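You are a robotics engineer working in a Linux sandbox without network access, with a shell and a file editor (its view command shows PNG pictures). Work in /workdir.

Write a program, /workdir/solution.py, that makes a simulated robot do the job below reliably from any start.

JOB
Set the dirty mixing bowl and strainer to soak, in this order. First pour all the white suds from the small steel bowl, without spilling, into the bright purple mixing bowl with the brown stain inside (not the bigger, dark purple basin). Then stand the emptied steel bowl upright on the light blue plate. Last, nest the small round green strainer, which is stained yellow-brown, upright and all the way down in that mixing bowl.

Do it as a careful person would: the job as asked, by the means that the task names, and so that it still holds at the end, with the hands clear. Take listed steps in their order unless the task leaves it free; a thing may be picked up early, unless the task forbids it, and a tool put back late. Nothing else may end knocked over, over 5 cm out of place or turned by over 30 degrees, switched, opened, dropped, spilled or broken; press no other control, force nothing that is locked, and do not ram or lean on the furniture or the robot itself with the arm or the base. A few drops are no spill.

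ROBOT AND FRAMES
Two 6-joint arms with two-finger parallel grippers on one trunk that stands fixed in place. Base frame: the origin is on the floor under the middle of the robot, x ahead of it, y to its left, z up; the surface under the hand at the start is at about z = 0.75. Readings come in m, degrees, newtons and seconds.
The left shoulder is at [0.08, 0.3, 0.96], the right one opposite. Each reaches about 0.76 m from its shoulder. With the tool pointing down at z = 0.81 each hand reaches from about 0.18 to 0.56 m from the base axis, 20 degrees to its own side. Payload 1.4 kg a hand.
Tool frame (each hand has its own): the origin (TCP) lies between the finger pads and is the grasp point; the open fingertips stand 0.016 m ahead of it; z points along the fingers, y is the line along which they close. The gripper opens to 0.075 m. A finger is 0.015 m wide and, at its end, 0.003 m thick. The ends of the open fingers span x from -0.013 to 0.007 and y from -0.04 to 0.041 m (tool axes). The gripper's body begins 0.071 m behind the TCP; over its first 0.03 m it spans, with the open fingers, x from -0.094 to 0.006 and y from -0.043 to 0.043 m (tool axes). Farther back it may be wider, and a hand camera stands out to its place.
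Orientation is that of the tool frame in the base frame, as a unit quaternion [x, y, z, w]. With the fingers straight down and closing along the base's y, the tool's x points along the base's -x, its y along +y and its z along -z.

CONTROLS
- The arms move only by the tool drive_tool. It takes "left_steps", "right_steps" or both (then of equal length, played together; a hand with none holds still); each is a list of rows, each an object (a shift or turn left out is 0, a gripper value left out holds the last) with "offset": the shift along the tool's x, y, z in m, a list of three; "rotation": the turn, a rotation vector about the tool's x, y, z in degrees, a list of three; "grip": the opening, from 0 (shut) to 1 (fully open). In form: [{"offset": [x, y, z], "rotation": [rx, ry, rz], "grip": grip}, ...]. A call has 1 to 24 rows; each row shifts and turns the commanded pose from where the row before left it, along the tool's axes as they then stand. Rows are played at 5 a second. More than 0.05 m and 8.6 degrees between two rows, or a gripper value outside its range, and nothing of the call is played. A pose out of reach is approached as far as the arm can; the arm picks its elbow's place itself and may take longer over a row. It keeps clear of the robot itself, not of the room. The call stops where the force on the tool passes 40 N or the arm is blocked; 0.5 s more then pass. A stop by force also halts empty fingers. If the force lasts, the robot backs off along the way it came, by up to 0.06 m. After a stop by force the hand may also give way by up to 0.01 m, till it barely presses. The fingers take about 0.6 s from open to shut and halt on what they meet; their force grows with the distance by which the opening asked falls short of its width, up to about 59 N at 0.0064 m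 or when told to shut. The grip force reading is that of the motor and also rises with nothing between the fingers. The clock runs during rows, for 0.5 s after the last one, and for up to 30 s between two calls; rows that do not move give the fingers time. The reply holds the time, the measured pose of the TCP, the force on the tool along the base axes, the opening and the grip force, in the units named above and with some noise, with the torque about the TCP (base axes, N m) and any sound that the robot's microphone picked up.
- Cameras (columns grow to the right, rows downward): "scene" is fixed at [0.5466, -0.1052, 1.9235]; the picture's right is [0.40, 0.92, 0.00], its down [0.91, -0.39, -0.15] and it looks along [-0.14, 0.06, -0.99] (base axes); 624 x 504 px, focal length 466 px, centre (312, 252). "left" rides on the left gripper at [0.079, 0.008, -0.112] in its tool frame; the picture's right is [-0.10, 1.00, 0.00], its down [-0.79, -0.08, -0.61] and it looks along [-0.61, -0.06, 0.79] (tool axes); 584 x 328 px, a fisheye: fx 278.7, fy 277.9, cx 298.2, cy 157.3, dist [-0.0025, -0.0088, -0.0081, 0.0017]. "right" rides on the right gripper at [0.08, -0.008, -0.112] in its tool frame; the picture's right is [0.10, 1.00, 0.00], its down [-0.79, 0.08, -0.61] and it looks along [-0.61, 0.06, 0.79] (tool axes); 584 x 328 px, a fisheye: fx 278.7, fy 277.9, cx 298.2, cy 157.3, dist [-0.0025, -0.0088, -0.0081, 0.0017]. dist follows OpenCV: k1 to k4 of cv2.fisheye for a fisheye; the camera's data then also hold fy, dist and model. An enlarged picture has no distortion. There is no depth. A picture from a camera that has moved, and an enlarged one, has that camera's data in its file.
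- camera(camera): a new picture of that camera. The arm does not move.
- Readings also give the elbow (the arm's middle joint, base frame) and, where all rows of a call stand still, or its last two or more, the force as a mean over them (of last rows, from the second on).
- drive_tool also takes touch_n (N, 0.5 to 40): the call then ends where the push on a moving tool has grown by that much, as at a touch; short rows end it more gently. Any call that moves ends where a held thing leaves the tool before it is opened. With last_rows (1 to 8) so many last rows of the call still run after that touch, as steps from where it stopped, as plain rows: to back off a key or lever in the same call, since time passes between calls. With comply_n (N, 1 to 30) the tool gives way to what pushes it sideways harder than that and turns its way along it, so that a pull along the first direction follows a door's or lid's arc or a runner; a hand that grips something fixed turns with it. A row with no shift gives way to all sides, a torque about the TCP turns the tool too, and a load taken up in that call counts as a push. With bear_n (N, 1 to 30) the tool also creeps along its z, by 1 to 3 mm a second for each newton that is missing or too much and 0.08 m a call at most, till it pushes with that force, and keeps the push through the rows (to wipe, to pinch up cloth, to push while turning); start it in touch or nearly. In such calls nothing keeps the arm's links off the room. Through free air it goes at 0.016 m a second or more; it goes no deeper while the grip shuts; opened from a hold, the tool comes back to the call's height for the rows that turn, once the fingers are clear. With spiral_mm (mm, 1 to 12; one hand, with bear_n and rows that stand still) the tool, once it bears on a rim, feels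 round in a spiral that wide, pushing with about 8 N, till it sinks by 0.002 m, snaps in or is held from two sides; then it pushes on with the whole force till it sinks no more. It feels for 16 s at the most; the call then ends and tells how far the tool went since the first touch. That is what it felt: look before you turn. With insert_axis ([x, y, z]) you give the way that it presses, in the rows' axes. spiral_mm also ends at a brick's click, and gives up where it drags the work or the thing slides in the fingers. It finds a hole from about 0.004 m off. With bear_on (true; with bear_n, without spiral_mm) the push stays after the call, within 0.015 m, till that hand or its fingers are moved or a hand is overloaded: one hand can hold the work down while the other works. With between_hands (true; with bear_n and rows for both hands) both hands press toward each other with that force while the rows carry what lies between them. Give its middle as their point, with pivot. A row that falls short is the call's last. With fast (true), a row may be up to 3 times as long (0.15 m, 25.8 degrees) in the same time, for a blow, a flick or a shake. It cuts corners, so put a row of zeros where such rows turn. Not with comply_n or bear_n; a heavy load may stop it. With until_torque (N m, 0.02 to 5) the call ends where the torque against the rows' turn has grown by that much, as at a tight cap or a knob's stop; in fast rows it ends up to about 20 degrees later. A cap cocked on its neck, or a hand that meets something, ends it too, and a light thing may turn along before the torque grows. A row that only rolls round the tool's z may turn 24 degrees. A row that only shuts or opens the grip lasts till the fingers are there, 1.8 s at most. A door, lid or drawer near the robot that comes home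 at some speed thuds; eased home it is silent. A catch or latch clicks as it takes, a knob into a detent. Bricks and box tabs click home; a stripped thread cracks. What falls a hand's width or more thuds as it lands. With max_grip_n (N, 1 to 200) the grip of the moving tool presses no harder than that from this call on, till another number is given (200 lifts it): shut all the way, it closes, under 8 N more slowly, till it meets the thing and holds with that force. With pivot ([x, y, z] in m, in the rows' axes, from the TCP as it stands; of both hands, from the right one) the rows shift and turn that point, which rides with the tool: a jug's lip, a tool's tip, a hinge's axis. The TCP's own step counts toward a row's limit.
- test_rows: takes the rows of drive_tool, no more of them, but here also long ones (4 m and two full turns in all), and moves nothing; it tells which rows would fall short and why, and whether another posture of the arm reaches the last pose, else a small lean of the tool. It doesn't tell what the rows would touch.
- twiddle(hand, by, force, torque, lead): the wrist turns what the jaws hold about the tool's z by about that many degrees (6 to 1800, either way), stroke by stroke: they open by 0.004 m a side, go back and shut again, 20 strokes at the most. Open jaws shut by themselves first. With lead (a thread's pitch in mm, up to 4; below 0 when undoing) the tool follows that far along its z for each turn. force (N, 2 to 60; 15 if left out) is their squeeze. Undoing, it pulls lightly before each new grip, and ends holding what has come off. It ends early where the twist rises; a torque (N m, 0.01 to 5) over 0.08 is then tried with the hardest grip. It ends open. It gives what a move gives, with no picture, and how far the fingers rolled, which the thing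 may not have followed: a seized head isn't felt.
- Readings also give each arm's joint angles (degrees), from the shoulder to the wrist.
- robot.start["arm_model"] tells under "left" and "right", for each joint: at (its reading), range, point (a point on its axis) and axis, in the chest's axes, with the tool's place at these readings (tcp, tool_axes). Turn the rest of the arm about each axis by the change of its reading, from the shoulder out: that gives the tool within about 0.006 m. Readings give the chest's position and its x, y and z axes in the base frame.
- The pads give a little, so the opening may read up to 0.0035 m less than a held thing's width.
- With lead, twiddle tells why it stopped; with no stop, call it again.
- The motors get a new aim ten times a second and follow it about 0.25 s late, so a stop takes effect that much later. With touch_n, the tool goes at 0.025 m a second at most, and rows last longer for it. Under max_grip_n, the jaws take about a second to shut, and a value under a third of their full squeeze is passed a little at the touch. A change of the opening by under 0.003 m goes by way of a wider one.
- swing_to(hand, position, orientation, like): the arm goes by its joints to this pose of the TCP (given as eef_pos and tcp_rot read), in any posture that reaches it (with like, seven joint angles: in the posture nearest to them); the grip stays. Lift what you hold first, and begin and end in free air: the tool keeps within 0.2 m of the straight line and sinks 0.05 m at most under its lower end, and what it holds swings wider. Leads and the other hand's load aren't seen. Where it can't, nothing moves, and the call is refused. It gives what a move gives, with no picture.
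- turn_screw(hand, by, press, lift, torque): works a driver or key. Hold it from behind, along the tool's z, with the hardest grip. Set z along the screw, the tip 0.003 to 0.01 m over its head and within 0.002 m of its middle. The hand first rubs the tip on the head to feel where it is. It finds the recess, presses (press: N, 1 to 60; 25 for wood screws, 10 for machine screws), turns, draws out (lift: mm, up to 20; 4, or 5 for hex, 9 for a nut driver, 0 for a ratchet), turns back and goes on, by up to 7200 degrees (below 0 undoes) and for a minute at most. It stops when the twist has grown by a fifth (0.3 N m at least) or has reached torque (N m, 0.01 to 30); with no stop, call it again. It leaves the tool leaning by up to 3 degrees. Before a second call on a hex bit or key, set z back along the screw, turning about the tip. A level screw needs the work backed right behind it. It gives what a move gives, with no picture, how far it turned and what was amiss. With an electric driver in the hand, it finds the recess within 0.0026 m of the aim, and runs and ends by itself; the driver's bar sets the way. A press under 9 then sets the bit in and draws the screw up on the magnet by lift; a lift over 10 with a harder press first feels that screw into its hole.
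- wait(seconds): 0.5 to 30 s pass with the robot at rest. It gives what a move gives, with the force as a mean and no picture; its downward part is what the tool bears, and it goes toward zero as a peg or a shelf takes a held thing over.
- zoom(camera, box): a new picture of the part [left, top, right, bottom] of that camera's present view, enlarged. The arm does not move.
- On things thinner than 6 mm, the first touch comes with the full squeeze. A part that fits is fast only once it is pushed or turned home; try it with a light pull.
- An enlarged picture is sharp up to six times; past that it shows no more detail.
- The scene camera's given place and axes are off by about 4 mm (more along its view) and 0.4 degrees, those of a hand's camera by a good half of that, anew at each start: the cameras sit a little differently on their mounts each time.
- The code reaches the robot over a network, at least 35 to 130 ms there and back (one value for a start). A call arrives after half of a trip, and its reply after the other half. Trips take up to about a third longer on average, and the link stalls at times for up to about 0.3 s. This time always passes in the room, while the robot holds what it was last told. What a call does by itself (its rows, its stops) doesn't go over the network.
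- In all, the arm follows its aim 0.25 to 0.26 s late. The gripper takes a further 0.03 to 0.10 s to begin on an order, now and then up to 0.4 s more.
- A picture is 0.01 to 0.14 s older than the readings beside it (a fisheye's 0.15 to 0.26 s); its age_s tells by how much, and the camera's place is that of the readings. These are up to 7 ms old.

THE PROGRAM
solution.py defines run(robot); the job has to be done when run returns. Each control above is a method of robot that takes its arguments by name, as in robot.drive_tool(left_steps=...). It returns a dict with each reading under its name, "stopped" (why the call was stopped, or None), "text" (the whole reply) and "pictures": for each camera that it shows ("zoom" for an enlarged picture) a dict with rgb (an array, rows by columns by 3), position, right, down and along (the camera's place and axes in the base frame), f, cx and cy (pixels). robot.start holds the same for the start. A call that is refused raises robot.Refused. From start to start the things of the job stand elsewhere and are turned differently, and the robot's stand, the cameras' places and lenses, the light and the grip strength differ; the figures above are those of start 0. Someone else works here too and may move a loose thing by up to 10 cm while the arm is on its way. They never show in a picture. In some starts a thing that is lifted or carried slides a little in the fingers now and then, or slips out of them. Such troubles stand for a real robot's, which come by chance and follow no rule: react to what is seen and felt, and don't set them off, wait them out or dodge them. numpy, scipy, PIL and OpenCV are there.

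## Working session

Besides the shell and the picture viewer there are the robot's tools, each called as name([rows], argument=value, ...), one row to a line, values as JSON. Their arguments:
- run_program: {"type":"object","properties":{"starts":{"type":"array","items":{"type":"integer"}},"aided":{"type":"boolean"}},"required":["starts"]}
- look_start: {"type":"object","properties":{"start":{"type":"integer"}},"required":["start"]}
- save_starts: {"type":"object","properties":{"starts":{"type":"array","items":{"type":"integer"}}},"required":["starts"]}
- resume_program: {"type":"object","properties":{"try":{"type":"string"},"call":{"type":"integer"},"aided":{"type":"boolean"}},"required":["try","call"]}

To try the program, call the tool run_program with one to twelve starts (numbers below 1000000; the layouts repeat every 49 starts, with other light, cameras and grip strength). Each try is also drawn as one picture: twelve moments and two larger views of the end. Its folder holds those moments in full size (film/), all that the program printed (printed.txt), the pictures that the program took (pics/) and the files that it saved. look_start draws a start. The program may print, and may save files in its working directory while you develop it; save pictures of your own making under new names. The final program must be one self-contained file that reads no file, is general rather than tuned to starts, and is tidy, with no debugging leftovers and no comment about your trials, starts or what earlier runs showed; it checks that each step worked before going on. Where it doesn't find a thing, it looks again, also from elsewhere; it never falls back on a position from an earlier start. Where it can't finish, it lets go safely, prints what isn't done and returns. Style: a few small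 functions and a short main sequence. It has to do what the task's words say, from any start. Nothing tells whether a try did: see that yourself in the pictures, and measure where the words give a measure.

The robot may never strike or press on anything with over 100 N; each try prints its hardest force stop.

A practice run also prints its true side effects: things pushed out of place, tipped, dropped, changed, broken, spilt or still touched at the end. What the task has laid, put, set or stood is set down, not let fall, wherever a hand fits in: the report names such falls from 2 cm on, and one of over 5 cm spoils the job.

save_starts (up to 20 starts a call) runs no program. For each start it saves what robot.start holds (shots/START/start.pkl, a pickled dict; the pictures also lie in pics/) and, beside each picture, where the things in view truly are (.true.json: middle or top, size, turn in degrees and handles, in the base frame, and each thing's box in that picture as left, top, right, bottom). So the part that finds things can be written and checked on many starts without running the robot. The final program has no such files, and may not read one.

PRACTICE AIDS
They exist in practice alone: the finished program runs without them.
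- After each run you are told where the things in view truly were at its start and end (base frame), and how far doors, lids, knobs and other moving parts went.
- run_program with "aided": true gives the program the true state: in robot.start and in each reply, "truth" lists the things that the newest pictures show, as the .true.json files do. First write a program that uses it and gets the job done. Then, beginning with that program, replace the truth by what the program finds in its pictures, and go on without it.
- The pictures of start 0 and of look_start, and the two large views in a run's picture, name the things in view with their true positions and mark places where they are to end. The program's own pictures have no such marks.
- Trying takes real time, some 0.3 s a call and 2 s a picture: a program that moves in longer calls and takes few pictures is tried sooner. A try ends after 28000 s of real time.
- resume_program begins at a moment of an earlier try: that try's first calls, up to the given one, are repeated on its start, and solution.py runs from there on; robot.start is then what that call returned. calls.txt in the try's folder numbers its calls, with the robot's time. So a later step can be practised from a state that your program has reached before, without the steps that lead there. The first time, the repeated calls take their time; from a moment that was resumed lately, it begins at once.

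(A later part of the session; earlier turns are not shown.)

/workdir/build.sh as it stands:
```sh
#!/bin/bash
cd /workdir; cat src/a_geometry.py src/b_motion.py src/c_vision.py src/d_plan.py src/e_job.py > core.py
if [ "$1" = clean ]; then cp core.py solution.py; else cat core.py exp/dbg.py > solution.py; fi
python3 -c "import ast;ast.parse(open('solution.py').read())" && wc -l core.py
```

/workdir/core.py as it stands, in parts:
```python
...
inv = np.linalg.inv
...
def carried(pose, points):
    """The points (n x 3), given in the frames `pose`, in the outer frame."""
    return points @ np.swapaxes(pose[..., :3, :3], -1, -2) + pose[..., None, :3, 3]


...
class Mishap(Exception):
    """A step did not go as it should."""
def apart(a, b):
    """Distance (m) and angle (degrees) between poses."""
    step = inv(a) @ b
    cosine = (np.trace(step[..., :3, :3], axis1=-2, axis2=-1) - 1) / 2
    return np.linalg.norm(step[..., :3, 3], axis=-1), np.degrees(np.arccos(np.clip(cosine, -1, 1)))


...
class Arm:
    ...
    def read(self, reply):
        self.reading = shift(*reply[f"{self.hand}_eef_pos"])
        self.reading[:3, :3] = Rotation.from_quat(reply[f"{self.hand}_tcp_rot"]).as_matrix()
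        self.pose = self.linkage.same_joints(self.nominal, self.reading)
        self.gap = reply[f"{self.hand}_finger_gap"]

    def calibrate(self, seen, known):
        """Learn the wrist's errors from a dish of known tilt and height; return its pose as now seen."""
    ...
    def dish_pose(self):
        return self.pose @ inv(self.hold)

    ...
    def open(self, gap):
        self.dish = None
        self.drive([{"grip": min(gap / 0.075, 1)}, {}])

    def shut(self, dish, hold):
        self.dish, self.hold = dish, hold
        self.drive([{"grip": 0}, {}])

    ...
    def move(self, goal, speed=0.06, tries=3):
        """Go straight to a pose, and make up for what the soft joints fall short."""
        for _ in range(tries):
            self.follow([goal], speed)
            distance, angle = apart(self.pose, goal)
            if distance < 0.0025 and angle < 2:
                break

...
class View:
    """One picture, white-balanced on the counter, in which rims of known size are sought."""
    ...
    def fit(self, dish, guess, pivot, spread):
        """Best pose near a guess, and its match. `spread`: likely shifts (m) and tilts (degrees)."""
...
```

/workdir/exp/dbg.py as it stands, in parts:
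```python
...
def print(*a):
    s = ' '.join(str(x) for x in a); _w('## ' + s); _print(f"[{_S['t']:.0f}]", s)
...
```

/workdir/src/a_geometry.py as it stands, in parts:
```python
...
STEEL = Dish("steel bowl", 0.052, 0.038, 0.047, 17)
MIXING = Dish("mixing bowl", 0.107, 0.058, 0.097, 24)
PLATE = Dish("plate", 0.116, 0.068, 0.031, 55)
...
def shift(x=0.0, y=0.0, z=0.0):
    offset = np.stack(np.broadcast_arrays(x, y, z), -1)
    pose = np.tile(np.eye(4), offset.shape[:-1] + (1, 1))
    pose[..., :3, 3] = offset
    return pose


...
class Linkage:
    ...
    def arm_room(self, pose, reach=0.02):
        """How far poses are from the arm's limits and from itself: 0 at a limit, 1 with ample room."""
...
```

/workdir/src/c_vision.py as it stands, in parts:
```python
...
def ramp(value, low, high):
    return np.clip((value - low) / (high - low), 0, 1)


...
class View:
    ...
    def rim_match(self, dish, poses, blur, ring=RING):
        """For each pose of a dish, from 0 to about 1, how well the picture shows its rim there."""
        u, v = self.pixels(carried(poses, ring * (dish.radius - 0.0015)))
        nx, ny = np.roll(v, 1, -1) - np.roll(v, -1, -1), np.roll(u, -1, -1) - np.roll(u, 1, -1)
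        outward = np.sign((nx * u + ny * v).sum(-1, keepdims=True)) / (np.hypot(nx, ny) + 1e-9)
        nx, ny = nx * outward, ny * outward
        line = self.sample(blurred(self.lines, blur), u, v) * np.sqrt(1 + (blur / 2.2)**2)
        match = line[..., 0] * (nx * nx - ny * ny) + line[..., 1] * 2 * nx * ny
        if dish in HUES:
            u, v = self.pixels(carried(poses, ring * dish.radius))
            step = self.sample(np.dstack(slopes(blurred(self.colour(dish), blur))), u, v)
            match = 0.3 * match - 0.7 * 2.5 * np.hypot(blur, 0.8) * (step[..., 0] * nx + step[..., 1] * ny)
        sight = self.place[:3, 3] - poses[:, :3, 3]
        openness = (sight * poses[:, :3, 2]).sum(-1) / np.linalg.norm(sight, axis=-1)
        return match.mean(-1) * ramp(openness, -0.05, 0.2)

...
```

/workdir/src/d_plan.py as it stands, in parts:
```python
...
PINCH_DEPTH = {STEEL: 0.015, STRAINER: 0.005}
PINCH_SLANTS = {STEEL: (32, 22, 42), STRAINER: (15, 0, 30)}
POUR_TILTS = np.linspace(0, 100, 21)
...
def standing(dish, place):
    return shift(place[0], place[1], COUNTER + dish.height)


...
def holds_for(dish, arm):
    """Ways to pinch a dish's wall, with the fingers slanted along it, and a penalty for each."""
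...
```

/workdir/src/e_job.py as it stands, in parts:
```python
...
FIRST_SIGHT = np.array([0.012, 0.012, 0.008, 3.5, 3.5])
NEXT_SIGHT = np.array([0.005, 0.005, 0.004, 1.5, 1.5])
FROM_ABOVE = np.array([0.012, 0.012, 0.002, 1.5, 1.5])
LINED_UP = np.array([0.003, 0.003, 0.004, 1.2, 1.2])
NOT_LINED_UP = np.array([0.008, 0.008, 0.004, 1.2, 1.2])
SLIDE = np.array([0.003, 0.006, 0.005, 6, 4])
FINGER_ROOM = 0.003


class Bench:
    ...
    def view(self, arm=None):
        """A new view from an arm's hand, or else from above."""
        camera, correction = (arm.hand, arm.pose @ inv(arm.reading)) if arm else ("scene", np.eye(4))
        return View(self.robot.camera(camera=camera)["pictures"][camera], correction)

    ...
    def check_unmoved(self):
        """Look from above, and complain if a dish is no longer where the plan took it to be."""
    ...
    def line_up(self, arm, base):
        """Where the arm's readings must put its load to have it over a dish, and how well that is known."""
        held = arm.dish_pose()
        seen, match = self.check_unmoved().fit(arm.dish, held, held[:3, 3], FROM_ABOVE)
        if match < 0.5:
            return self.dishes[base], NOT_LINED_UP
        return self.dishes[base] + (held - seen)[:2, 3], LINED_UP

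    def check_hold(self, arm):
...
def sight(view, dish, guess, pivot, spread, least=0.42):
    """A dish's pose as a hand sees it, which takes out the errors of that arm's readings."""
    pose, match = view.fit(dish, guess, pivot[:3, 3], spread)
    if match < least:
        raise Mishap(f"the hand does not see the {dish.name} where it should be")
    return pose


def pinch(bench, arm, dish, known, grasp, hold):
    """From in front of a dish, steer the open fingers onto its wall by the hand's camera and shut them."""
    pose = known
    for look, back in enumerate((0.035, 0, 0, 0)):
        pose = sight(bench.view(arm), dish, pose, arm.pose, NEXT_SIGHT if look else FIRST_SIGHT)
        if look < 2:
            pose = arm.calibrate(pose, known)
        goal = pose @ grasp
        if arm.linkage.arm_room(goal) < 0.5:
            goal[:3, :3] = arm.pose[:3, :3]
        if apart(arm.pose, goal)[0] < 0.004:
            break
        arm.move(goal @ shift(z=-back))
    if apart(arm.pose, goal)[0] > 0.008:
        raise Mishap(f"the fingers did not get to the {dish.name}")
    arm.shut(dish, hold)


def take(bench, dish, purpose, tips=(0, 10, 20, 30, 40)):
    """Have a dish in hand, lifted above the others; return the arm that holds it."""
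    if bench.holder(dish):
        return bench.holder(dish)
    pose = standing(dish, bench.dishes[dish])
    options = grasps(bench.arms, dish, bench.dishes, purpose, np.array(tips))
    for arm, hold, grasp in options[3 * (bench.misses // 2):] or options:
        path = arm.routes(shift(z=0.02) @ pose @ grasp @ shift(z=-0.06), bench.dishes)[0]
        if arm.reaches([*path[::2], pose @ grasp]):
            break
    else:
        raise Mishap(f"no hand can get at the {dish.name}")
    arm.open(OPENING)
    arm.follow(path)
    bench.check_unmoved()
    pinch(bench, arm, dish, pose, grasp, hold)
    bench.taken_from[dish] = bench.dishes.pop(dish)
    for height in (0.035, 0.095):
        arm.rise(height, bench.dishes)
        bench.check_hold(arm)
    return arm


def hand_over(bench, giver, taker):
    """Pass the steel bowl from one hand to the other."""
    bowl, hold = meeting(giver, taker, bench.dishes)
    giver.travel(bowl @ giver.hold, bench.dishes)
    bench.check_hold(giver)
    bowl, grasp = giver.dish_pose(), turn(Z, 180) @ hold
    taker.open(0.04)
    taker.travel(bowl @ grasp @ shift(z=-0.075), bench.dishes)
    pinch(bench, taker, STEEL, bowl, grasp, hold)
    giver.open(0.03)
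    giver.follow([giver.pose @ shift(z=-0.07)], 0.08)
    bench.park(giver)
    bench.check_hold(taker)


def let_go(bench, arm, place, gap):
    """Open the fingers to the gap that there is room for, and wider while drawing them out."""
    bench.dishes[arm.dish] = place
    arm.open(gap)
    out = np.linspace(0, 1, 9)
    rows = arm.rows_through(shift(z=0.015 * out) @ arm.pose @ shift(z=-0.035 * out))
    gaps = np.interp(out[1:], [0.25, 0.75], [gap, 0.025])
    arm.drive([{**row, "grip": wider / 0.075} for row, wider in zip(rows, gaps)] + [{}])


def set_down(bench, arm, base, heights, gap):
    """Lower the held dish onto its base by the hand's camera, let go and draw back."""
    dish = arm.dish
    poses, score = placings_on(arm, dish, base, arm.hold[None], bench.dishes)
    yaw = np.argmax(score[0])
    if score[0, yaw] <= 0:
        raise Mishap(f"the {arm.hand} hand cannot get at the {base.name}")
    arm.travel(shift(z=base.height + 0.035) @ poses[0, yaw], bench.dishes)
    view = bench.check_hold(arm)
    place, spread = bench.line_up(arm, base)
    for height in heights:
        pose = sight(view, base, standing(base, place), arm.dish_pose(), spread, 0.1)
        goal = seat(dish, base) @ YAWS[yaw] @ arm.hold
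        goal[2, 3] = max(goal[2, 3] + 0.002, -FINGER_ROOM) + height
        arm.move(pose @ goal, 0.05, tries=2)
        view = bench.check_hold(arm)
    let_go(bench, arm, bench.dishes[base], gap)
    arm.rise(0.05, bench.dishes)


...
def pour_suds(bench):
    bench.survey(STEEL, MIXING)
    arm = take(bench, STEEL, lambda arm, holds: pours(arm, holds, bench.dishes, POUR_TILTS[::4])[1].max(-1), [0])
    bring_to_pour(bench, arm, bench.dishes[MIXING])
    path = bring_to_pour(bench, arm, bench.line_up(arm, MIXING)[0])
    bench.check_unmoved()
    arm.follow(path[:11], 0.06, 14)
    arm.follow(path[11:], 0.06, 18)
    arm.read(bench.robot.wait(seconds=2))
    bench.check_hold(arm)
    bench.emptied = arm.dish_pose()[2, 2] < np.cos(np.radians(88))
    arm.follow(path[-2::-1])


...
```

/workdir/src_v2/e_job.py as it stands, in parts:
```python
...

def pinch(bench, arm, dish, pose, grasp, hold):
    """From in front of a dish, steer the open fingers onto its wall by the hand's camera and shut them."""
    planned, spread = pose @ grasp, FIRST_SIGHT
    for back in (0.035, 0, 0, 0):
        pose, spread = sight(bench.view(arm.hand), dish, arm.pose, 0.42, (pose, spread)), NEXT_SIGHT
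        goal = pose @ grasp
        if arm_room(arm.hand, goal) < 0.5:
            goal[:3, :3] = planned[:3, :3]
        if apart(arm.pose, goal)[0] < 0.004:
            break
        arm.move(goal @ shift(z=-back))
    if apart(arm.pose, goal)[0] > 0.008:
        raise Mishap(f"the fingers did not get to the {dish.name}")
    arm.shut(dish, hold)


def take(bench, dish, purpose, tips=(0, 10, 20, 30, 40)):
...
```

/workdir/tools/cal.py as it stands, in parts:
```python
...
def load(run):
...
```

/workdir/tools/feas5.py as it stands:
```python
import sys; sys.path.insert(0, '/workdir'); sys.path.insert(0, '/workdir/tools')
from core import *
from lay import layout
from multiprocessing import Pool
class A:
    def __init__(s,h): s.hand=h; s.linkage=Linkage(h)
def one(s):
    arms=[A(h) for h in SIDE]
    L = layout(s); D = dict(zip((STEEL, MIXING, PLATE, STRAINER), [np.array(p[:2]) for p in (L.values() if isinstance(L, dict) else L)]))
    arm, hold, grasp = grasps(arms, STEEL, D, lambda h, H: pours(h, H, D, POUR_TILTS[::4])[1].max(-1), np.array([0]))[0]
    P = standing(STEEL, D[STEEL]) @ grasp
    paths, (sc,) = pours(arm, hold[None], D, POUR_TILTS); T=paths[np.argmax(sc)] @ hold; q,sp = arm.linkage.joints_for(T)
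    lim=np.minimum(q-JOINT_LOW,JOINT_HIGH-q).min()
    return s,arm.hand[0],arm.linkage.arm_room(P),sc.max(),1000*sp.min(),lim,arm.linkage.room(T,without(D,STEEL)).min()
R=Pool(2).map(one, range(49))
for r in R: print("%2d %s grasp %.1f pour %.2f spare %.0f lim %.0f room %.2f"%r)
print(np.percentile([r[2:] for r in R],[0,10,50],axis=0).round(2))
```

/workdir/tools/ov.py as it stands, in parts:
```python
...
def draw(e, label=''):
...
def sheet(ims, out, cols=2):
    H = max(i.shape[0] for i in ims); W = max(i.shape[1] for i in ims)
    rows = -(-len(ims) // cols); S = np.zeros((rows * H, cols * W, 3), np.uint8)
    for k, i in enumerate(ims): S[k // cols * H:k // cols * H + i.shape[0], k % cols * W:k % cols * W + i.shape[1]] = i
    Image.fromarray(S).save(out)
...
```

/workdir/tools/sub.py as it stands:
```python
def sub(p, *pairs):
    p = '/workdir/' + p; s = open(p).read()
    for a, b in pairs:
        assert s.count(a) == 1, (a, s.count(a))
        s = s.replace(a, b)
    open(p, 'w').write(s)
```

View /workdir/view/o.png

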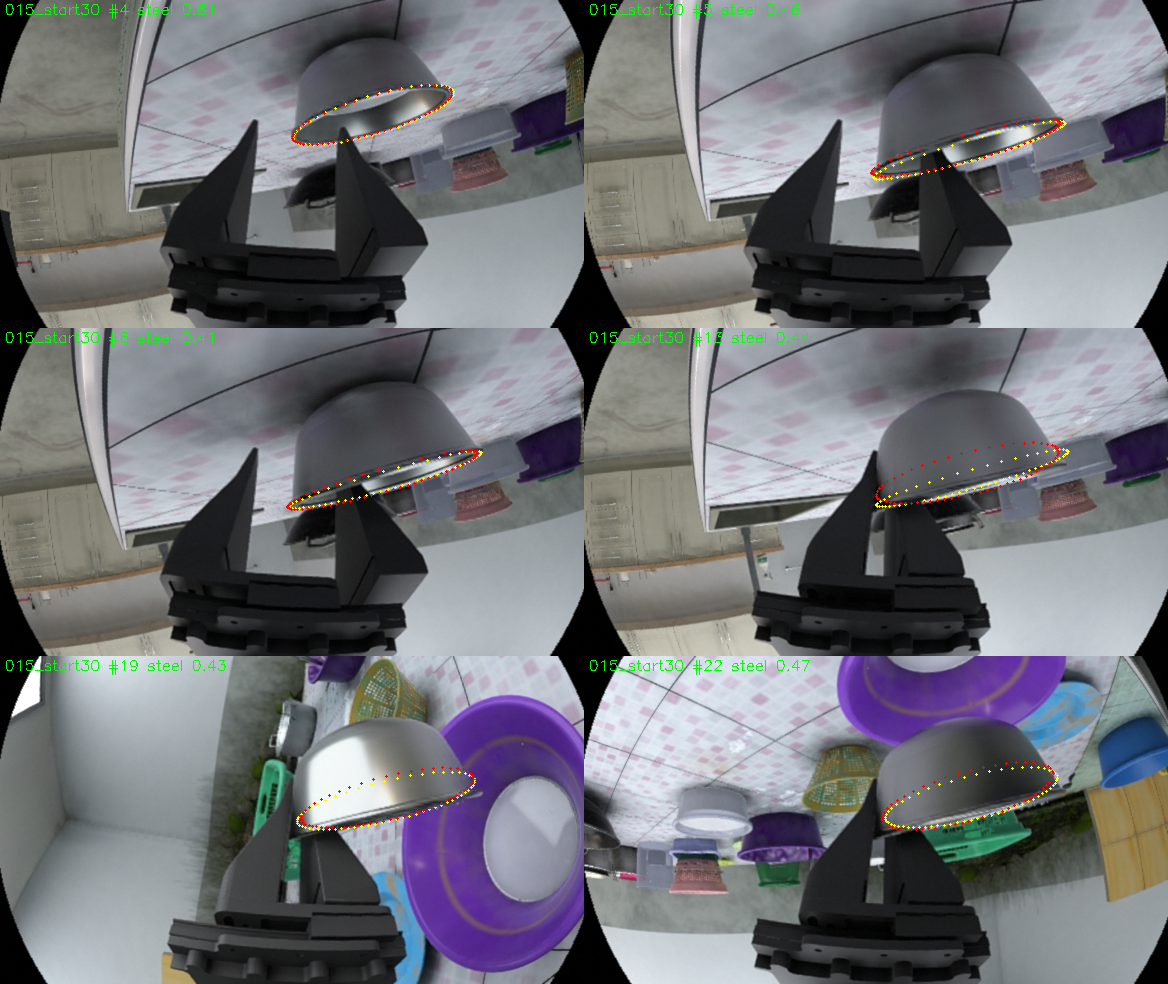

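```bash
cd /workdir && python3 - <<'E'
import sys; sys.path.insert(0,'tools')
from sub import sub
sub('src/d_plan.py',("STEEL: (32, 22, 42)","STEEL: (30, 22, 14)"))
sub('src/c_vision.py',("ramp(openness, -0.05, 0.2)","ramp(openness, -0.05, 0.12)"))
s=open('src/e_job.py').read()
a=s.index('def pinch('); b=s.index('def take(')
s=s[:a]+'''def pinch(bench, arm, dish, pose, grasp, hold):
    """From in front of a dish, steer the open fingers onto its wall by the hand's camera and shut them."""
    for back in (0.035, 0, 0, 0):
        goal = pose @ grasp
        if arm.linkage.arm_room(goal) < 0.5:
            goal[:3, :3] = arm.pose[:3, :3]
        if apart(arm.pose, goal)[0] < 0.004:
            break
        arm.move(goal @ shift(z=-back))
        pose = sight(bench.view(arm), dish, pose, arm.pose, NEXT_SIGHT)
    if apart(arm.pose, pose @ grasp)[0] > 0.008:
        raise Mishap(f"the fingers did not get to the {dish.name}")
    arm.shut(dish, hold)


'''+s[b:]
open('src/e_job.py','w').write(s)
sub('src/e_job.py',
("    bench.check_unmoved()\n    pinch(bench, arm, dish, pose, grasp, hold)\n",
 "    bench.check_unmoved()\n    pose = arm.calibrate(sight(bench.view(arm), dish, pose, arm.pose, FIRST_SIGHT), pose)\n    pinch(bench, arm, dish, pose, grasp, hold)\n"),
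("pinch(bench, taker, STEEL, bowl, grasp, hold)","pinch(bench, taker, STEEL, sight(bench.view(taker), STEEL, bowl, taker.pose, FIRST_SIGHT), grasp, hold)"),
("[0.25, 0.75], [gap, 0.025]","[0.5, 1], [gap, 0.025]"),
("LINED_UP = np.array([0.003, 0.003, 0.004, 1.2, 1.2])\nNOT_LINED_UP = np.array([0.008, 0.008, 0.004, 1.2, 1.2])\n",
 "BELOW_LOAD = {PLATE: np.array([0.008, 0.008, 0.008, 3.5, 3.5]), MIXING: np.array([0.005, 0.005, 0.003, 1.2, 1.2])}\n"),
("FINGER_ROOM = 0.003\n",""),
('''to have it over a dish, and how well that is known."""''','''to have it over a dish, as seen from above."""'''),
('''        if match < 0.5:
            return self.dishes[base], NOT_LINED_UP
        return self.dishes[base] + (held - seen)[:2, 3], LINED_UP
''','''        return self.dishes[base] + ((held - seen)[:2, 3] if match > 0.5 else 0)
'''),
('''    place, spread = bench.line_up(arm, base)
    for height in heights:
        pose = sight(view, base, standing(base, place), arm.dish_pose(), spread, 0.1)
''','''    pose = standing(base, bench.line_up(arm, base))
    for look, height in enumerate(heights):
        if look < 2:
            pose = sight(view, base, pose, arm.dish_pose(), BELOW_LOAD[base] / (1 + look), 0.1)
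'''),
("goal[2, 3] = max(goal[2, 3] + 0.002, -FINGER_ROOM) + height","goal[2, 3] = max(goal[2, 3], 0) + 0.002 + height"),
("bench.line_up(arm, MIXING)[0]","bench.line_up(arm, MIXING)"))
E
./build.sh; python3 tools/feas5.py | awk '$6<0.84 || NR>49'
```

```text
823 core.py
 0 r grasp 4.2 pour 0.50 spare 46 lim 6 room 0.48
 1 r grasp 3.4 pour 0.83 spare 27 lim 16 room 1.32
 4 r grasp 2.3 pour 0.79 spare 26 lim 17 room 1.31
 5 r grasp 2.8 pour 0.79 spare 26 lim 10 room 0.81
 6 r grasp 4.1 pour 0.65 spare 49 lim 7 room 0.61
 7 r grasp 4.7 pour 0.65 spare 22 lim 14 room 1.08
 8 r grasp 5.6 pour 0.56 spare 20 lim 9 room 0.74
10 r grasp 3.5 pour 0.54 spare 24 lim 6 room 0.53
11 r grasp 3.1 pour 0.73 spare 24 lim 16 room 1.21
12 r grasp 3.5 pour 0.59 spare 28 lim 7 room 0.59
14 r grasp 3.8 pour 0.68 spare 27 lim 8 room 0.64
15 r grasp 2.7 pour 0.41 spare 14 lim 13 room 0.68
16 l grasp 2.6 pour 0.82 spare 164 lim 10 room 0.86
19 r grasp 4.3 pour 0.70 spare 23 lim 9 room 0.77
21 r grasp 4.0 pour 0.76 spare 25 lim 17 room 1.25
24 l grasp 1.6 pour 0.75 spare 54 lim 8 room 0.71
25 r grasp 4.0 pour 0.70 spare 23 lim 17 room 1.16
30 r grasp 3.7 pour 0.61 spare 26 lim 7 room 0.61
31 r grasp 2.3 pour 0.80 spare 33 lim 9 room 0.75
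33 r grasp 4.1 pour 0.68 spare 27 lim 8 room 0.64
37 l grasp 2.2 pour 0.82 spare 112 lim 10 room 0.86
39 r grasp 3.1 pour 0.61 spare 20 lim 17 room 1.01
41 r grasp 3.4 pour 0.82 spare 170 lim 11 room 0.90
45 l grasp 2.4 pour 0.83 spare 182 lim 11 room 0.92
48 r grasp 4.1 pour 0.81 spare 27 lim 10 room 0.83
[[ 1.63  0.41 13.66  5.72  0.48]
 [ 2.37  0.61 23.19  7.59  0.63]
 [ 3.82  0.83 33.75 12.13  1.01]]
```

```bash
cd /workdir && cat > /tmp/op.py <<'E'
import sys; sys.path.insert(0,'/workdir')
import core; from core import *
import glob,pickle
class A: hand='right'
core.PINCH_SLANTS[STEEL]=(32,38,42)
H=holds_for(STEEL,A)[0]; c=carried(H,np.array([[.08,-.008,-.112]]))[:,0]
print(c.round(3), (c[:,2]/np.linalg.norm(c,axis=1)).round(2))
for run in sorted(glob.glob('runs/01[345]_*')):
    L=pickle.load(open(run+'/log.pkl','rb')); o=[]
    for e in L:
        for f in e['fits']:
            if f['dish']=='steel bowl' and e['pic'].get('model') and f['who'].startswith('pour'):
                s=e['pic']['position']-f['pose'][:3,3]; o.append("%.2f/%.2f"%(s@f['pose'][:3,2]/np.linalg.norm(s),f['match']))
    print(run[5:],' '.join(o))
E
python3 /tmp/op.py; for sl in "38, 30, 22" "42, 32, 22"; do sed -i "s/STEEL: ([0-9, ]*), STRAINER: (15/STEEL: ($sl), STRAINER: (15/" src/d_plan.py; ./build.sh; python3 tools/feas5.py | tail -3; done
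```

```text
[[ 0.069 -0.127  0.034]
 [ 0.065 -0.132  0.021]
 [ 0.062 -0.134  0.012]
 [ 0.053  0.127  0.038]
 [ 0.049  0.132  0.025]
 [ 0.047  0.134  0.016]] [0.23 0.14 0.08 0.27 0.18 0.11]
013_start18 0.48/0.83 0.37/0.83 0.25/0.80 0.27/0.74 0.28/0.73 0.28/0.67 0.28/0.64 0.29/0.69
013_start2 0.47/0.90 0.34/0.82 0.25/0.84 0.31/0.72 0.32/0.72 0.32/0.68 0.36/0.66 0.35/0.67 0.36/0.67
013_start20 0.46/0.85 0.36/0.81 0.25/0.77 0.24/0.71 0.23/0.64 0.26/0.62 0.27/0.59 0.27/0.69
013_start21 0.48/0.87 0.36/0.78 0.24/0.77 0.23/0.75 0.32/0.65 0.31/0.65 0.31/0.65 0.31/0.66 0.31/0.70
013_start22 0.48/0.90 0.36/0.81 0.24/0.80 0.23/0.78 0.27/0.68 0.27/0.66 0.28/0.62 0.28/0.64 0.28/0.69
013_start23 0.51/0.89 0.36/0.82 0.23/0.81 0.22/0.70 0.23/0.68 0.24/0.58 0.25/0.57 0.25/0.66
013_start24 0.51/0.95 0.35/0.85 0.23/0.79 0.26/0.74 0.27/0.70 0.27/0.73 0.27/0.72 0.28/0.66
013_start25 0.50/0.89 0.36/0.77 0.24/0.75 0.30/0.64 0.32/0.68 0.34/0.66 0.34/0.67 0.35/0.69
013_start26 0.51/0.79 0.35/0.80 0.26/0.79 0.23/0.77 0.26/0.67 0.27/0.69 0.27/0.65 0.27/0.63 0.28/0.68
013_start27 0.54/0.85 0.35/0.71 0.23/0.70 0.30/0.64 0.35/0.65 0.36/0.62 0.35/0.61 0.35/0.74
013_start28 0.49/0.86 0.35/0.70 0.25/0.72 0.28/0.69 0.28/0.67 0.30/0.62 0.30/0.58 0.28/0.71
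013_start29 0.45/0.90 0.34/0.82 0.24/0.81 0.27/0.73 0.28/0.74 0.28/0.62 0.28/0.66 0.29/0.69
014_start30 0.36/0.91 0.22/0.83 0.12/0.45 0.13/0.44 0.10/0.36 0.11/0.41 0.12/0.40 0.12/0.43 0.11/0.47
014_start31 0.50/0.91 0.35/0.85 0.22/0.81 0.25/0.69 0.27/0.69 0.26/0.58 0.28/0.62 0.28/0.68
014_start32 0.49/0.84 0.35/0.77 0.26/0.77 0.23/0.77 0.25/0.69 0.33/0.65 0.34/0.60 0.34/0.60 0.35/0.70
014_start33 0.49/0.90 0.35/0.77 0.25/0.75 0.23/0.66 0.23/0.65 0.23/0.59 0.23/0.61 0.25/0.70
014_start34 0.47/0.87 0.37/0.83 0.26/0.77 0.22/0.79 0.25/0.72 0.25/0.66 0.26/0.65 0.27/0.65 0.28/0.68
014_start35 0.50/0.89 0.38/0.80 0.24/0.78 0.28/0.71 0.30/0.64 0.32/0.61 0.32/0.60 0.32/0.67
014_start36 0.49/0.85 0.36/0.77 0.24/0.77 0.25/0.69 0.26/0.67 0.27/0.63 0.28/0.65 0.29/0.71
014_start37 0.51/0.81 0.33/0.73 0.23/0.73 0.20/0.71 0.24/0.64 0.24/0.65 0.24/0.70 0.24/0.69 0.25/0.71
014_start38 0.48/0.89 0.35/0.80 0.24/0.80 0.26/0.69 0.28/0.67 0.29/0.63 0.29/0.59 0.30/0.69
014_start39 0.47/0.91 0.37/0.82 0.24/0.82 0.23/0.75 0.26/0.73 0.26/0.67 0.29/0.67 0.29/0.68 0.30/0.72
014_start40 0.51/0.87 0.36/0.73 0.23/0.75 0.29/0.66 0.31/0.69 0.30/0.64 0.30/0.65 0.32/0.67
014_start45 0.52/0.89 0.34/0.77 0.22/0.74 0.25/0.65 0.25/0.66 0.28/0.67 0.27/0.68 0.29/0.69
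015_start18 0.48/0.84 0.37/0.82 0.24/0.78 0.28/0.72 0.30/0.70 0.30/0.64 0.30/0.67 0.31/0.72
015_start2 0.35/0.90 0.20/0.82 0.11/0.46 0.19/0.65 0.19/0.67 0.19/0.66 0.19/0.60 0.20/0.75
015_start30 0.36/0.90 0.20/0.81 0.12/0.46 0.11/0.41 0.34/0.89 0.21/0.81 0.11/0.45 0.11/0.44 0.20/0.44 0.21/0.43 0.20/0.46 0.20/0.43 0.22/0.43
015_start37 0.52/0.82 0.35/0.74 0.23/0.72 0.24/0.63 0.25/0.64 0.25/0.67 0.25/0.68 0.26/0.64
015_start42 0.50/0.89 0.35/0.82 0.25/0.79 0.26/0.68 0.36/0.71 0.42/0.66 0.43/0.65 0.49/0.72
015_start43 0.49/0.85 0.35/0.72 0.24/0.73 0.31/0.62 0.32/0.65 0.32/0.61 0.32/0.61 0.32/0.70
015_start44 0.53/0.89 0.35/0.83 0.23/0.81 0.24/0.70 0.25/0.69 0.33/0.64 0.33/0.63 0.33/0.66
015_start46 0.52/0.90 0.36/0.79 0.25/0.79 0.28/0.72 0.29/0.69 0.28/0.67 0.28/0.65 0.30/0.66
015_start47 0.47/0.91 0.35/0.81 0.22/0.78 0.23/0.69 0.25/0.67 0.31/0.57 0.30/0.57 0.30/0.69
015_start48 0.51/0.88 0.36/0.81 0.25/0.80 0.23/0.70 0.25/0.68 0.32/0.66 0.31/0.63 0.36/0.62
823 core.py
[[ 1.95  0.84 30.97  9.95  0.83]
 [ 2.29  0.85 49.05 14.11  1.18]
 [ 3.44  0.9  61.17 22.6   1.88]]
823 core.py
[[ 1.87  0.84 31.3   9.68  0.81]
 [ 2.28  0.87 49.93 18.94  1.58]
 [ 3.21  0.92 76.65 25.94  2.16]]
```

```bash
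cd /workdir && for sl in "35, 29, 22" "36, 30, 22"; do sed -i "s/STEEL: ([0-9, ]*), STRAINER: (15/STEEL: ($sl), STRAINER: (15/" src/d_plan.py; ./build.sh; python3 tools/feas5.py | tail -3; done; cat > /tmp/op2.py <<'E'
import sys; sys.path.insert(0,'/workdir'); sys.path.insert(0,'/workdir/tools')
import core; from core import *
import pickle, ov
np.set_printoptions(precision=2, suppress=True)
L=pickle.load(open('runs/015_start30/log.pkl','rb')); ims=[]
for i in (5,6,12,13,14,15):
    e=L[i]; f=e['fits'][0]; g=f['guess']
    if i>13: g=shift(*f['pivot'])@shift(*-f['pivot'])@C(e)@inv(C(L[i-1]))@prev
    def C(e):
        p=e['pic']; T=shift(*p['position']); T[:3,:3]=np.transpose([p['right'],p['down'],p['along']]); return T
    T,m=View(e['pic']).fit(STEEL,g,f['pivot'],f['spread']); prev=T
    s=e['pic']['position']-T[:3,3]; print(i,round(m,2),s@T[:3,2]/np.linalg.norm(s),np.degrees(T[:2,2]),carried(inv(T),f['pivot'][None])*1000)
    ims.append(ov.draw(dict(pic=e['pic'],fits=[dict(f,guess=g,pose=T,match=m)]),str(i)))
ov.sheet(ims,'view/o.png')
E
python3 /tmp/op2.py
```

```text
823 core.py
[[ 1.68  0.63 27.7   7.18  0.6 ]
 [ 2.3   0.84 36.89 12.47  1.04]
 [ 3.37  0.88 49.95 19.36  1.61]]
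823 core.py
[[ 1.76  0.68 22.5   8.12  0.68]
 [ 2.28  0.84 40.93 13.46  1.12]
 [ 3.43  0.88 53.64 20.43  1.7 ]]
5 0.68 0.1155692373930405 [-1.07 -0.29] [[-38.9  -19.56 -11.89]]
6 0.6 0.10669707057046553 [-2.29  1.08] [[-39.24 -18.92 -14.92]]
12 0.65 0.11306144075150057 [-2.54  1.03] [[-42.23 -17.78 -13.72]]
13 0.46 0.1668016954296046 [-4.5   2.96] [[ 47.47   4.89 -10.9 ]]
14 0.5 0.12862076566674088 [-3.28  1.58] [[ 47.57   5.22 -12.19]]
15 0.44 0.0739552764699881 [-1.56  6.27] [[ 49.81  -4.75 -13.94]]
```

```bash
cd /workdir && sed -i "s/STEEL: ([0-9, ]*), STRAINER: (15/STEEL: (32, 22, 38), STRAINER: (15/" src/d_plan.py; sed -i 's/ramp(openness, -0.05, 0.12)/ramp(openness, -0.05, 0.1)/' src/c_vision.py; ./build.sh; python3 tools/feas5.py | awk '$6<0.82 || NR>49'
```

```text
823 core.py
 6 r grasp 4.1 pour 0.81 spare 57 lim 9 room 0.77
[[ 1.94  0.81 27.9   9.21  0.77]
 [ 2.37  0.84 31.37 10.53  0.88]
 [ 3.71  0.86 44.01 17.2   1.39]]
```

run_program(starts=[37,30,2,0,15,8,16,41,12,10,45,6], aided=true)

```text
start 37: the program ran to its end; ended at 140 s after 110 calls; force stops 0; side effects: none; picture: runs/016_start37/film.png
truly, at the start (base frame, m): sauce bowl middle [0.451, 0.03, 0.773], turned -62.0 degrees; mixing bowl middle [0.308, 0.247, 0.799], turned 142.0 degrees; deep plate middle [0.103, 0.504, 0.765], turned 154.0 degrees; deep strainer middle [0.496, 0.51, 0.792], turned 50.0 degrees; purple bowl top [0.308, 0.247, 0.754], turned 142.0 degrees; scouring pad middle [0.671, 0.608, 0.761]
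truly, at the end (base frame, m): sauce bowl middle [0.109, 0.505, 0.777], turned 26.0 degrees; mixing bowl middle [0.308, 0.246, 0.799], turned 143.0 degrees; deep plate middle [0.103, 0.504, 0.765], turned 154.0 degrees; deep strainer middle [0.308, 0.246, 0.796], turned -12.0 degrees; purple bowl top [0.308, 0.246, 0.754], turned 143.0 degrees
[62] white 0.5833333333333334 stain 0.0
[140] Done.

start 30: the program ran to its end; ended at 153 s after 124 calls; force stops 0; side effects: none; picture: runs/016_start30/film.png
truly, at the start (base frame, m): sauce bowl middle [0.467, -0.192, 0.773], turned 127.0 degrees; mixing bowl middle [0.464, 0.039, 0.799], turned 98.0 degrees; deep plate middle [0.533, 0.315, 0.765], turned -178.0 degrees; deep strainer middle [0.772, 0.026, 0.792], turned -98.0 degrees; purple bowl top [0.464, 0.039, 0.754], turned 98.0 degrees; rinsing basin middle [0.475, 0.705, 0.803], turned -90.0 degrees
truly, at the end (base frame, m): sauce bowl middle [0.54, 0.312, 0.777], turned 173.0 degrees; mixing bowl middle [0.461, 0.043, 0.799], turned 99.0 degrees; deep plate middle [0.533, 0.315, 0.765], turned -178.0 degrees; deep strainer middle [0.461, 0.043, 0.797], turned -113.0 degrees; purple bowl top [0.461, 0.043, 0.754], turned 99.0 degrees
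[60] white 0.6166666666666667 stain 0.0
[152] Done.

start 2: the program ran to its end; ended at 173 s after 136 calls; force stops 0; side effects: none; picture: runs/016_start2/film.png
truly, at the start (base frame, m): sauce bowl middle [0.461, -0.277, 0.773], turned 66.0 degrees; mixing bowl middle [0.484, -0.034, 0.799], turned 91.0 degrees; deep plate middle [0.496, 0.279, 0.765], turned -109.0 degrees; deep strainer middle [0.722, -0.001, 0.792], turned 71.0 degrees; purple bowl top [0.484, -0.034, 0.754], turned 91.0 degrees; rinsing basin middle [0.425, 0.655, 0.803], turned -90.0 degrees
truly, at the end (base frame, m): sauce bowl middle [0.498, 0.284, 0.777], turned 105.0 degrees; mixing bowl middle [0.482, -0.032, 0.799], turned 90.0 degrees; deep plate middle [0.496, 0.279, 0.765], turned -109.0 degrees; deep strainer middle [0.482, -0.032, 0.796], turned 25.0 degrees; purple bowl top [0.482, -0.032, 0.754], turned 90.0 degrees; rinsing basin middle [0.425, 0.655, 0.803], turned -90.0 degrees
[60] white 1.0 stain 0.0
[114] Mishap: the strainer has been moved
[173] Done.

start 0: the program ran to its end; ended at 177 s after 142 calls; force stops 0; side effects: none; picture: runs/016_start0/film.png
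truly, at the start (base frame, m): sauce bowl middle [0.506, -0.24, 0.773], turned -48.0 degrees; mixing bowl middle [0.459, -0.01, 0.799], turned 101.0 degrees; deep plate middle [0.387, 0.318, 0.765], turned 80.0 degrees; deep strainer middle [0.726, -0.035, 0.792], turned 109.0 degrees; purple bowl top [0.459, -0.01, 0.754], turned 101.0 degrees; rinsing basin middle [0.425, 0.655, 0.803], turned -90.0 degrees
truly, at the end (base frame, m): sauce bowl middle [0.384, 0.325, 0.777], turned -47.0 degrees; mixing bowl middle [0.457, -0.007, 0.799], turned 101.0 degrees; deep plate middle [0.387, 0.318, 0.765], turned 80.0 degrees; deep strainer middle [0.457, -0.008, 0.796], turned 78.0 degrees; purple bowl top [0.457, -0.007, 0.754], turned 101.0 degrees; rinsing basin middle [0.425, 0.655, 0.803], turned -90.0 degrees
[59] white 0.6583333333333333 stain 0.0
[117] Mishap: the hand does not see the strainer where it should be
[177] Done.

start 15: the program ran to its end; ended at 161 s after 130 calls; force stops 0; side effects: none; picture: runs/016_start15/film.png
truly, at the start (base frame, m): sauce bowl middle [0.423, -0.308, 0.773], turned -24.0 degrees; mixing bowl middle [0.502, -0.055, 0.799], turned 77.0 degrees; deep plate middle [0.489, 0.384, 0.765], turned -152.0 degrees; deep strainer middle [0.731, 0.099, 0.792], turned -90.0 degrees; purple bowl top [0.502, -0.055, 0.754], turned 77.0 degrees; rinsing basin middle [0.425, 0.705, 0.803], turned -90.0 degrees
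truly, at the end (base frame, m): sauce bowl middle [0.492, 0.391, 0.777], turned 24.0 degrees; mixing bowl middle [0.5, -0.052, 0.799], turned 76.0 degrees; deep plate middle [0.489, 0.384, 0.765], turned -152.0 degrees; deep strainer middle [0.5, -0.053, 0.796], turned -126.0 degrees; purple bowl top [0.5, -0.052, 0.754], turned 76.0 degrees
[59] white 1.0 stain 0.0
[161] Done.

start 8: the program ran to its end; ended at 167 s after 132 calls; force stops 0; side effects: none; picture: runs/016_start8/film.png
truly, at the start (base frame, m): sauce bowl middle [0.584, -0.261, 0.773], turned -104.0 degrees; mixing bowl middle [0.521, -0.023, 0.799], turned 166.0 degrees; deep plate middle [0.573, 0.338, 0.765], turned 71.0 degrees; deep strainer middle [0.767, -0.035, 0.792], turned 86.0 degrees; purple bowl top [0.521, -0.023, 0.754], turned 166.0 degrees; rinsing basin middle [0.475, 0.655, 0.803], turned -90.0 degrees
truly, at the end (base frame, m): sauce bowl middle [0.57, 0.347, 0.777], turned -60.0 degrees; mixing bowl middle [0.516, -0.025, 0.799], turned 167.0 degrees; deep plate middle [0.573, 0.338, 0.765], turned 71.0 degrees; deep strainer middle [0.516, -0.025, 0.796], turned 81.0 degrees; purple bowl top [0.516, -0.025, 0.754], turned 167.0 degrees
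[63] white 1.0 stain 0.0
[167] Done.

start 16: the program ran to its end; ended at 136 s after 107 calls; force stops 0; side effects: none; picture: runs/016_start16/film.png
truly, at the start (base frame, m): sauce bowl middle [0.438, 0.021, 0.773], turned -45.0 degrees; mixing bowl middle [0.293, 0.254, 0.799], turned -47.0 degrees; deep plate middle [0.058, 0.512, 0.765], turned 179.0 degrees; deep strainer middle [0.503, 0.465, 0.792], turned 146.0 degrees; purple bowl top [0.293, 0.254, 0.754], turned -47.0 degrees; scouring pad middle [0.636, 0.643, 0.761]
truly, at the end (base frame, m): sauce bowl middle [0.053, 0.509, 0.777], turned 48.0 degrees; mixing bowl middle [0.293, 0.253, 0.799], turned -47.0 degrees; deep plate middle [0.058, 0.512, 0.765], turned 178.0 degrees; deep strainer middle [0.293, 0.253, 0.797], turned 77.0 degrees; purple bowl top [0.293, 0.253, 0.754], turned -47.0 degrees
[67] white 0.7083333333333334 stain 0.0
[136] Done.

start 41: the program ran to its end; ended at 151 s after 117 calls; force stops 0; side effects: spilled 3 ml or g; something was spilt; picture: runs/016_start41/film.png
truly, at the start (base frame, m): sauce bowl middle [0.135, -0.476, 0.774], turned -122.0 degrees; mixing bowl middle [0.292, -0.292, 0.799], turned 144.0 degrees; deep plate middle [0.522, -0.088, 0.765], turned -33.0 degrees; deep strainer middle [0.573, -0.389, 0.792], turned -135.0 degrees; purple bowl top [0.292, -0.292, 0.754], turned 144.0 degrees
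truly, at the end (base frame, m): sauce bowl middle [0.512, -0.092, 0.777], turned -176.0 degrees; mixing bowl middle [0.292, -0.291, 0.799], turned 144.0 degrees; deep plate middle [0.522, -0.088, 0.765], turned -33.0 degrees; deep strainer middle [0.292, -0.292, 0.797], turned -28.0 degrees; purple bowl top [0.292, -0.291, 0.754], turned 144.0 degrees
[59] white 0.7 stain 0.0
[92] Mishap: the hand does not see the strainer where it should be
[151] Done.

start 12: the program ran to its end; ended at 170 s after 129 calls; force stops 0; side effects: none; picture: runs/016_start12/film.png
truly, at the start (base frame, m): sauce bowl middle [0.418, -0.144, 0.773], turned -80.0 degrees; mixing bowl middle [0.53, 0.04, 0.799], turned -90.0 degrees; deep plate middle [0.568, 0.35, 0.765], turned -88.0 degrees; deep strainer middle [0.777, 0.037, 0.792], turned -124.0 degrees; purple bowl top [0.53, 0.04, 0.754], turned -90.0 degrees; rinsing basin middle [0.475, 0.705, 0.803], turned -90.0 degrees
truly, at the end (base frame, m): sauce bowl middle [0.56, 0.347, 0.777], turned -51.0 degrees; mixing bowl middle [0.529, 0.042, 0.799], turned -87.0 degrees; deep plate middle [0.568, 0.35, 0.765], turned -88.0 degrees; deep strainer middle [0.529, 0.042, 0.796], turned -152.0 degrees; purple bowl top [0.529, 0.042, 0.754], turned -87.0 degrees
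[63] white 0.9666666666666667 stain 0.0
[106] Mishap: the hand does not see the strainer where it should be
[170] Done.

start 10: the program ran to its end; ended at 167 s after 131 calls; force stops 0; side effects: none; picture: runs/016_start10/film.png
truly, at the start (base frame, m): sauce bowl middle [0.46, -0.186, 0.773], turned 163.0 degrees; mixing bowl middle [0.51, 0.001, 0.799], turned -89.0 degrees; deep plate middle [0.482, 0.346, 0.765], turned -66.0 degrees; deep strainer middle [0.758, 0.05, 0.792], turned -100.0 degrees; purple bowl top [0.51, 0.001, 0.754], turned -89.0 degrees; rinsing basin middle [0.475, 0.655, 0.803], turned -90.0 degrees
truly, at the end (base frame, m): sauce bowl middle [0.482, 0.351, 0.777], turned -158.0 degrees; mixing bowl middle [0.507, 0.002, 0.799], turned -89.0 degrees; deep plate middle [0.482, 0.346, 0.765], turned -66.0 degrees; deep strainer middle [0.507, 0.003, 0.797], turned -125.0 degrees; purple bowl top [0.507, 0.002, 0.754], turned -89.0 degrees
[64] white 0.9583333333333334 stain 0.0
[166] Done.

start 45: the program ran to its end; ended at 130 s after 100 calls; force stops 0; side effects: none; picture: runs/016_start45/film.png
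truly, at the start (base frame, m): sauce bowl middle [0.485, 0.086, 0.773], turned 85.0 degrees; mixing bowl middle [0.296, 0.262, 0.799], turned -16.0 degrees; deep plate middle [0.091, 0.493, 0.765], turned -58.0 degrees; deep strainer middle [0.535, 0.501, 0.792], turned -128.0 degrees; purple bowl top [0.296, 0.262, 0.754], turned -16.0 degrees; scouring pad middle [0.636, 0.643, 0.761]
truly, at the end (base frame, m): sauce bowl middle [0.1, 0.496, 0.777], turned 169.0 degrees; mixing bowl middle [0.296, 0.263, 0.799], turned -16.0 degrees; deep plate middle [0.091, 0.493, 0.765], turned -58.0 degrees; deep strainer middle [0.296, 0.263, 0.796], turned 166.0 degrees; purple bowl top [0.296, 0.263, 0.754], turned -16.0 degrees
[57] white 0.6 stain 0.0
[130] Done.

start 6: the program ran to its end; ended at 155 s after 120 calls; force stops 0; side effects: none; picture: runs/016_start6/film.png
truly, at the start (base frame, m): sauce bowl middle [0.509, -0.235, 0.773], turned -22.0 degrees; mixing bowl middle [0.408, 0.034, 0.799], turned -86.0 degrees; deep plate middle [0.457, 0.345, 0.765], turned 75.0 degrees; deep strainer middle [0.736, 0.05, 0.792], turned 32.0 degrees; purple bowl top [0.408, 0.034, 0.754], turned -86.0 degrees; rinsing basin middle [0.425, 0.705, 0.803], turned -90.0 degrees
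truly, at the end (base frame, m): sauce bowl middle [0.461, 0.352, 0.777], turned 5.0 degrees; mixing bowl middle [0.406, 0.034, 0.799], turned -86.0 degrees; deep plate middle [0.457, 0.345, 0.765], turned 75.0 degrees; deep strainer middle [0.406, 0.034, 0.797], turned -36.0 degrees; purple bowl top [0.406, 0.034, 0.754], turned -86.0 degrees
[62] white 1.0 stain 0.0
[154] Done.
```

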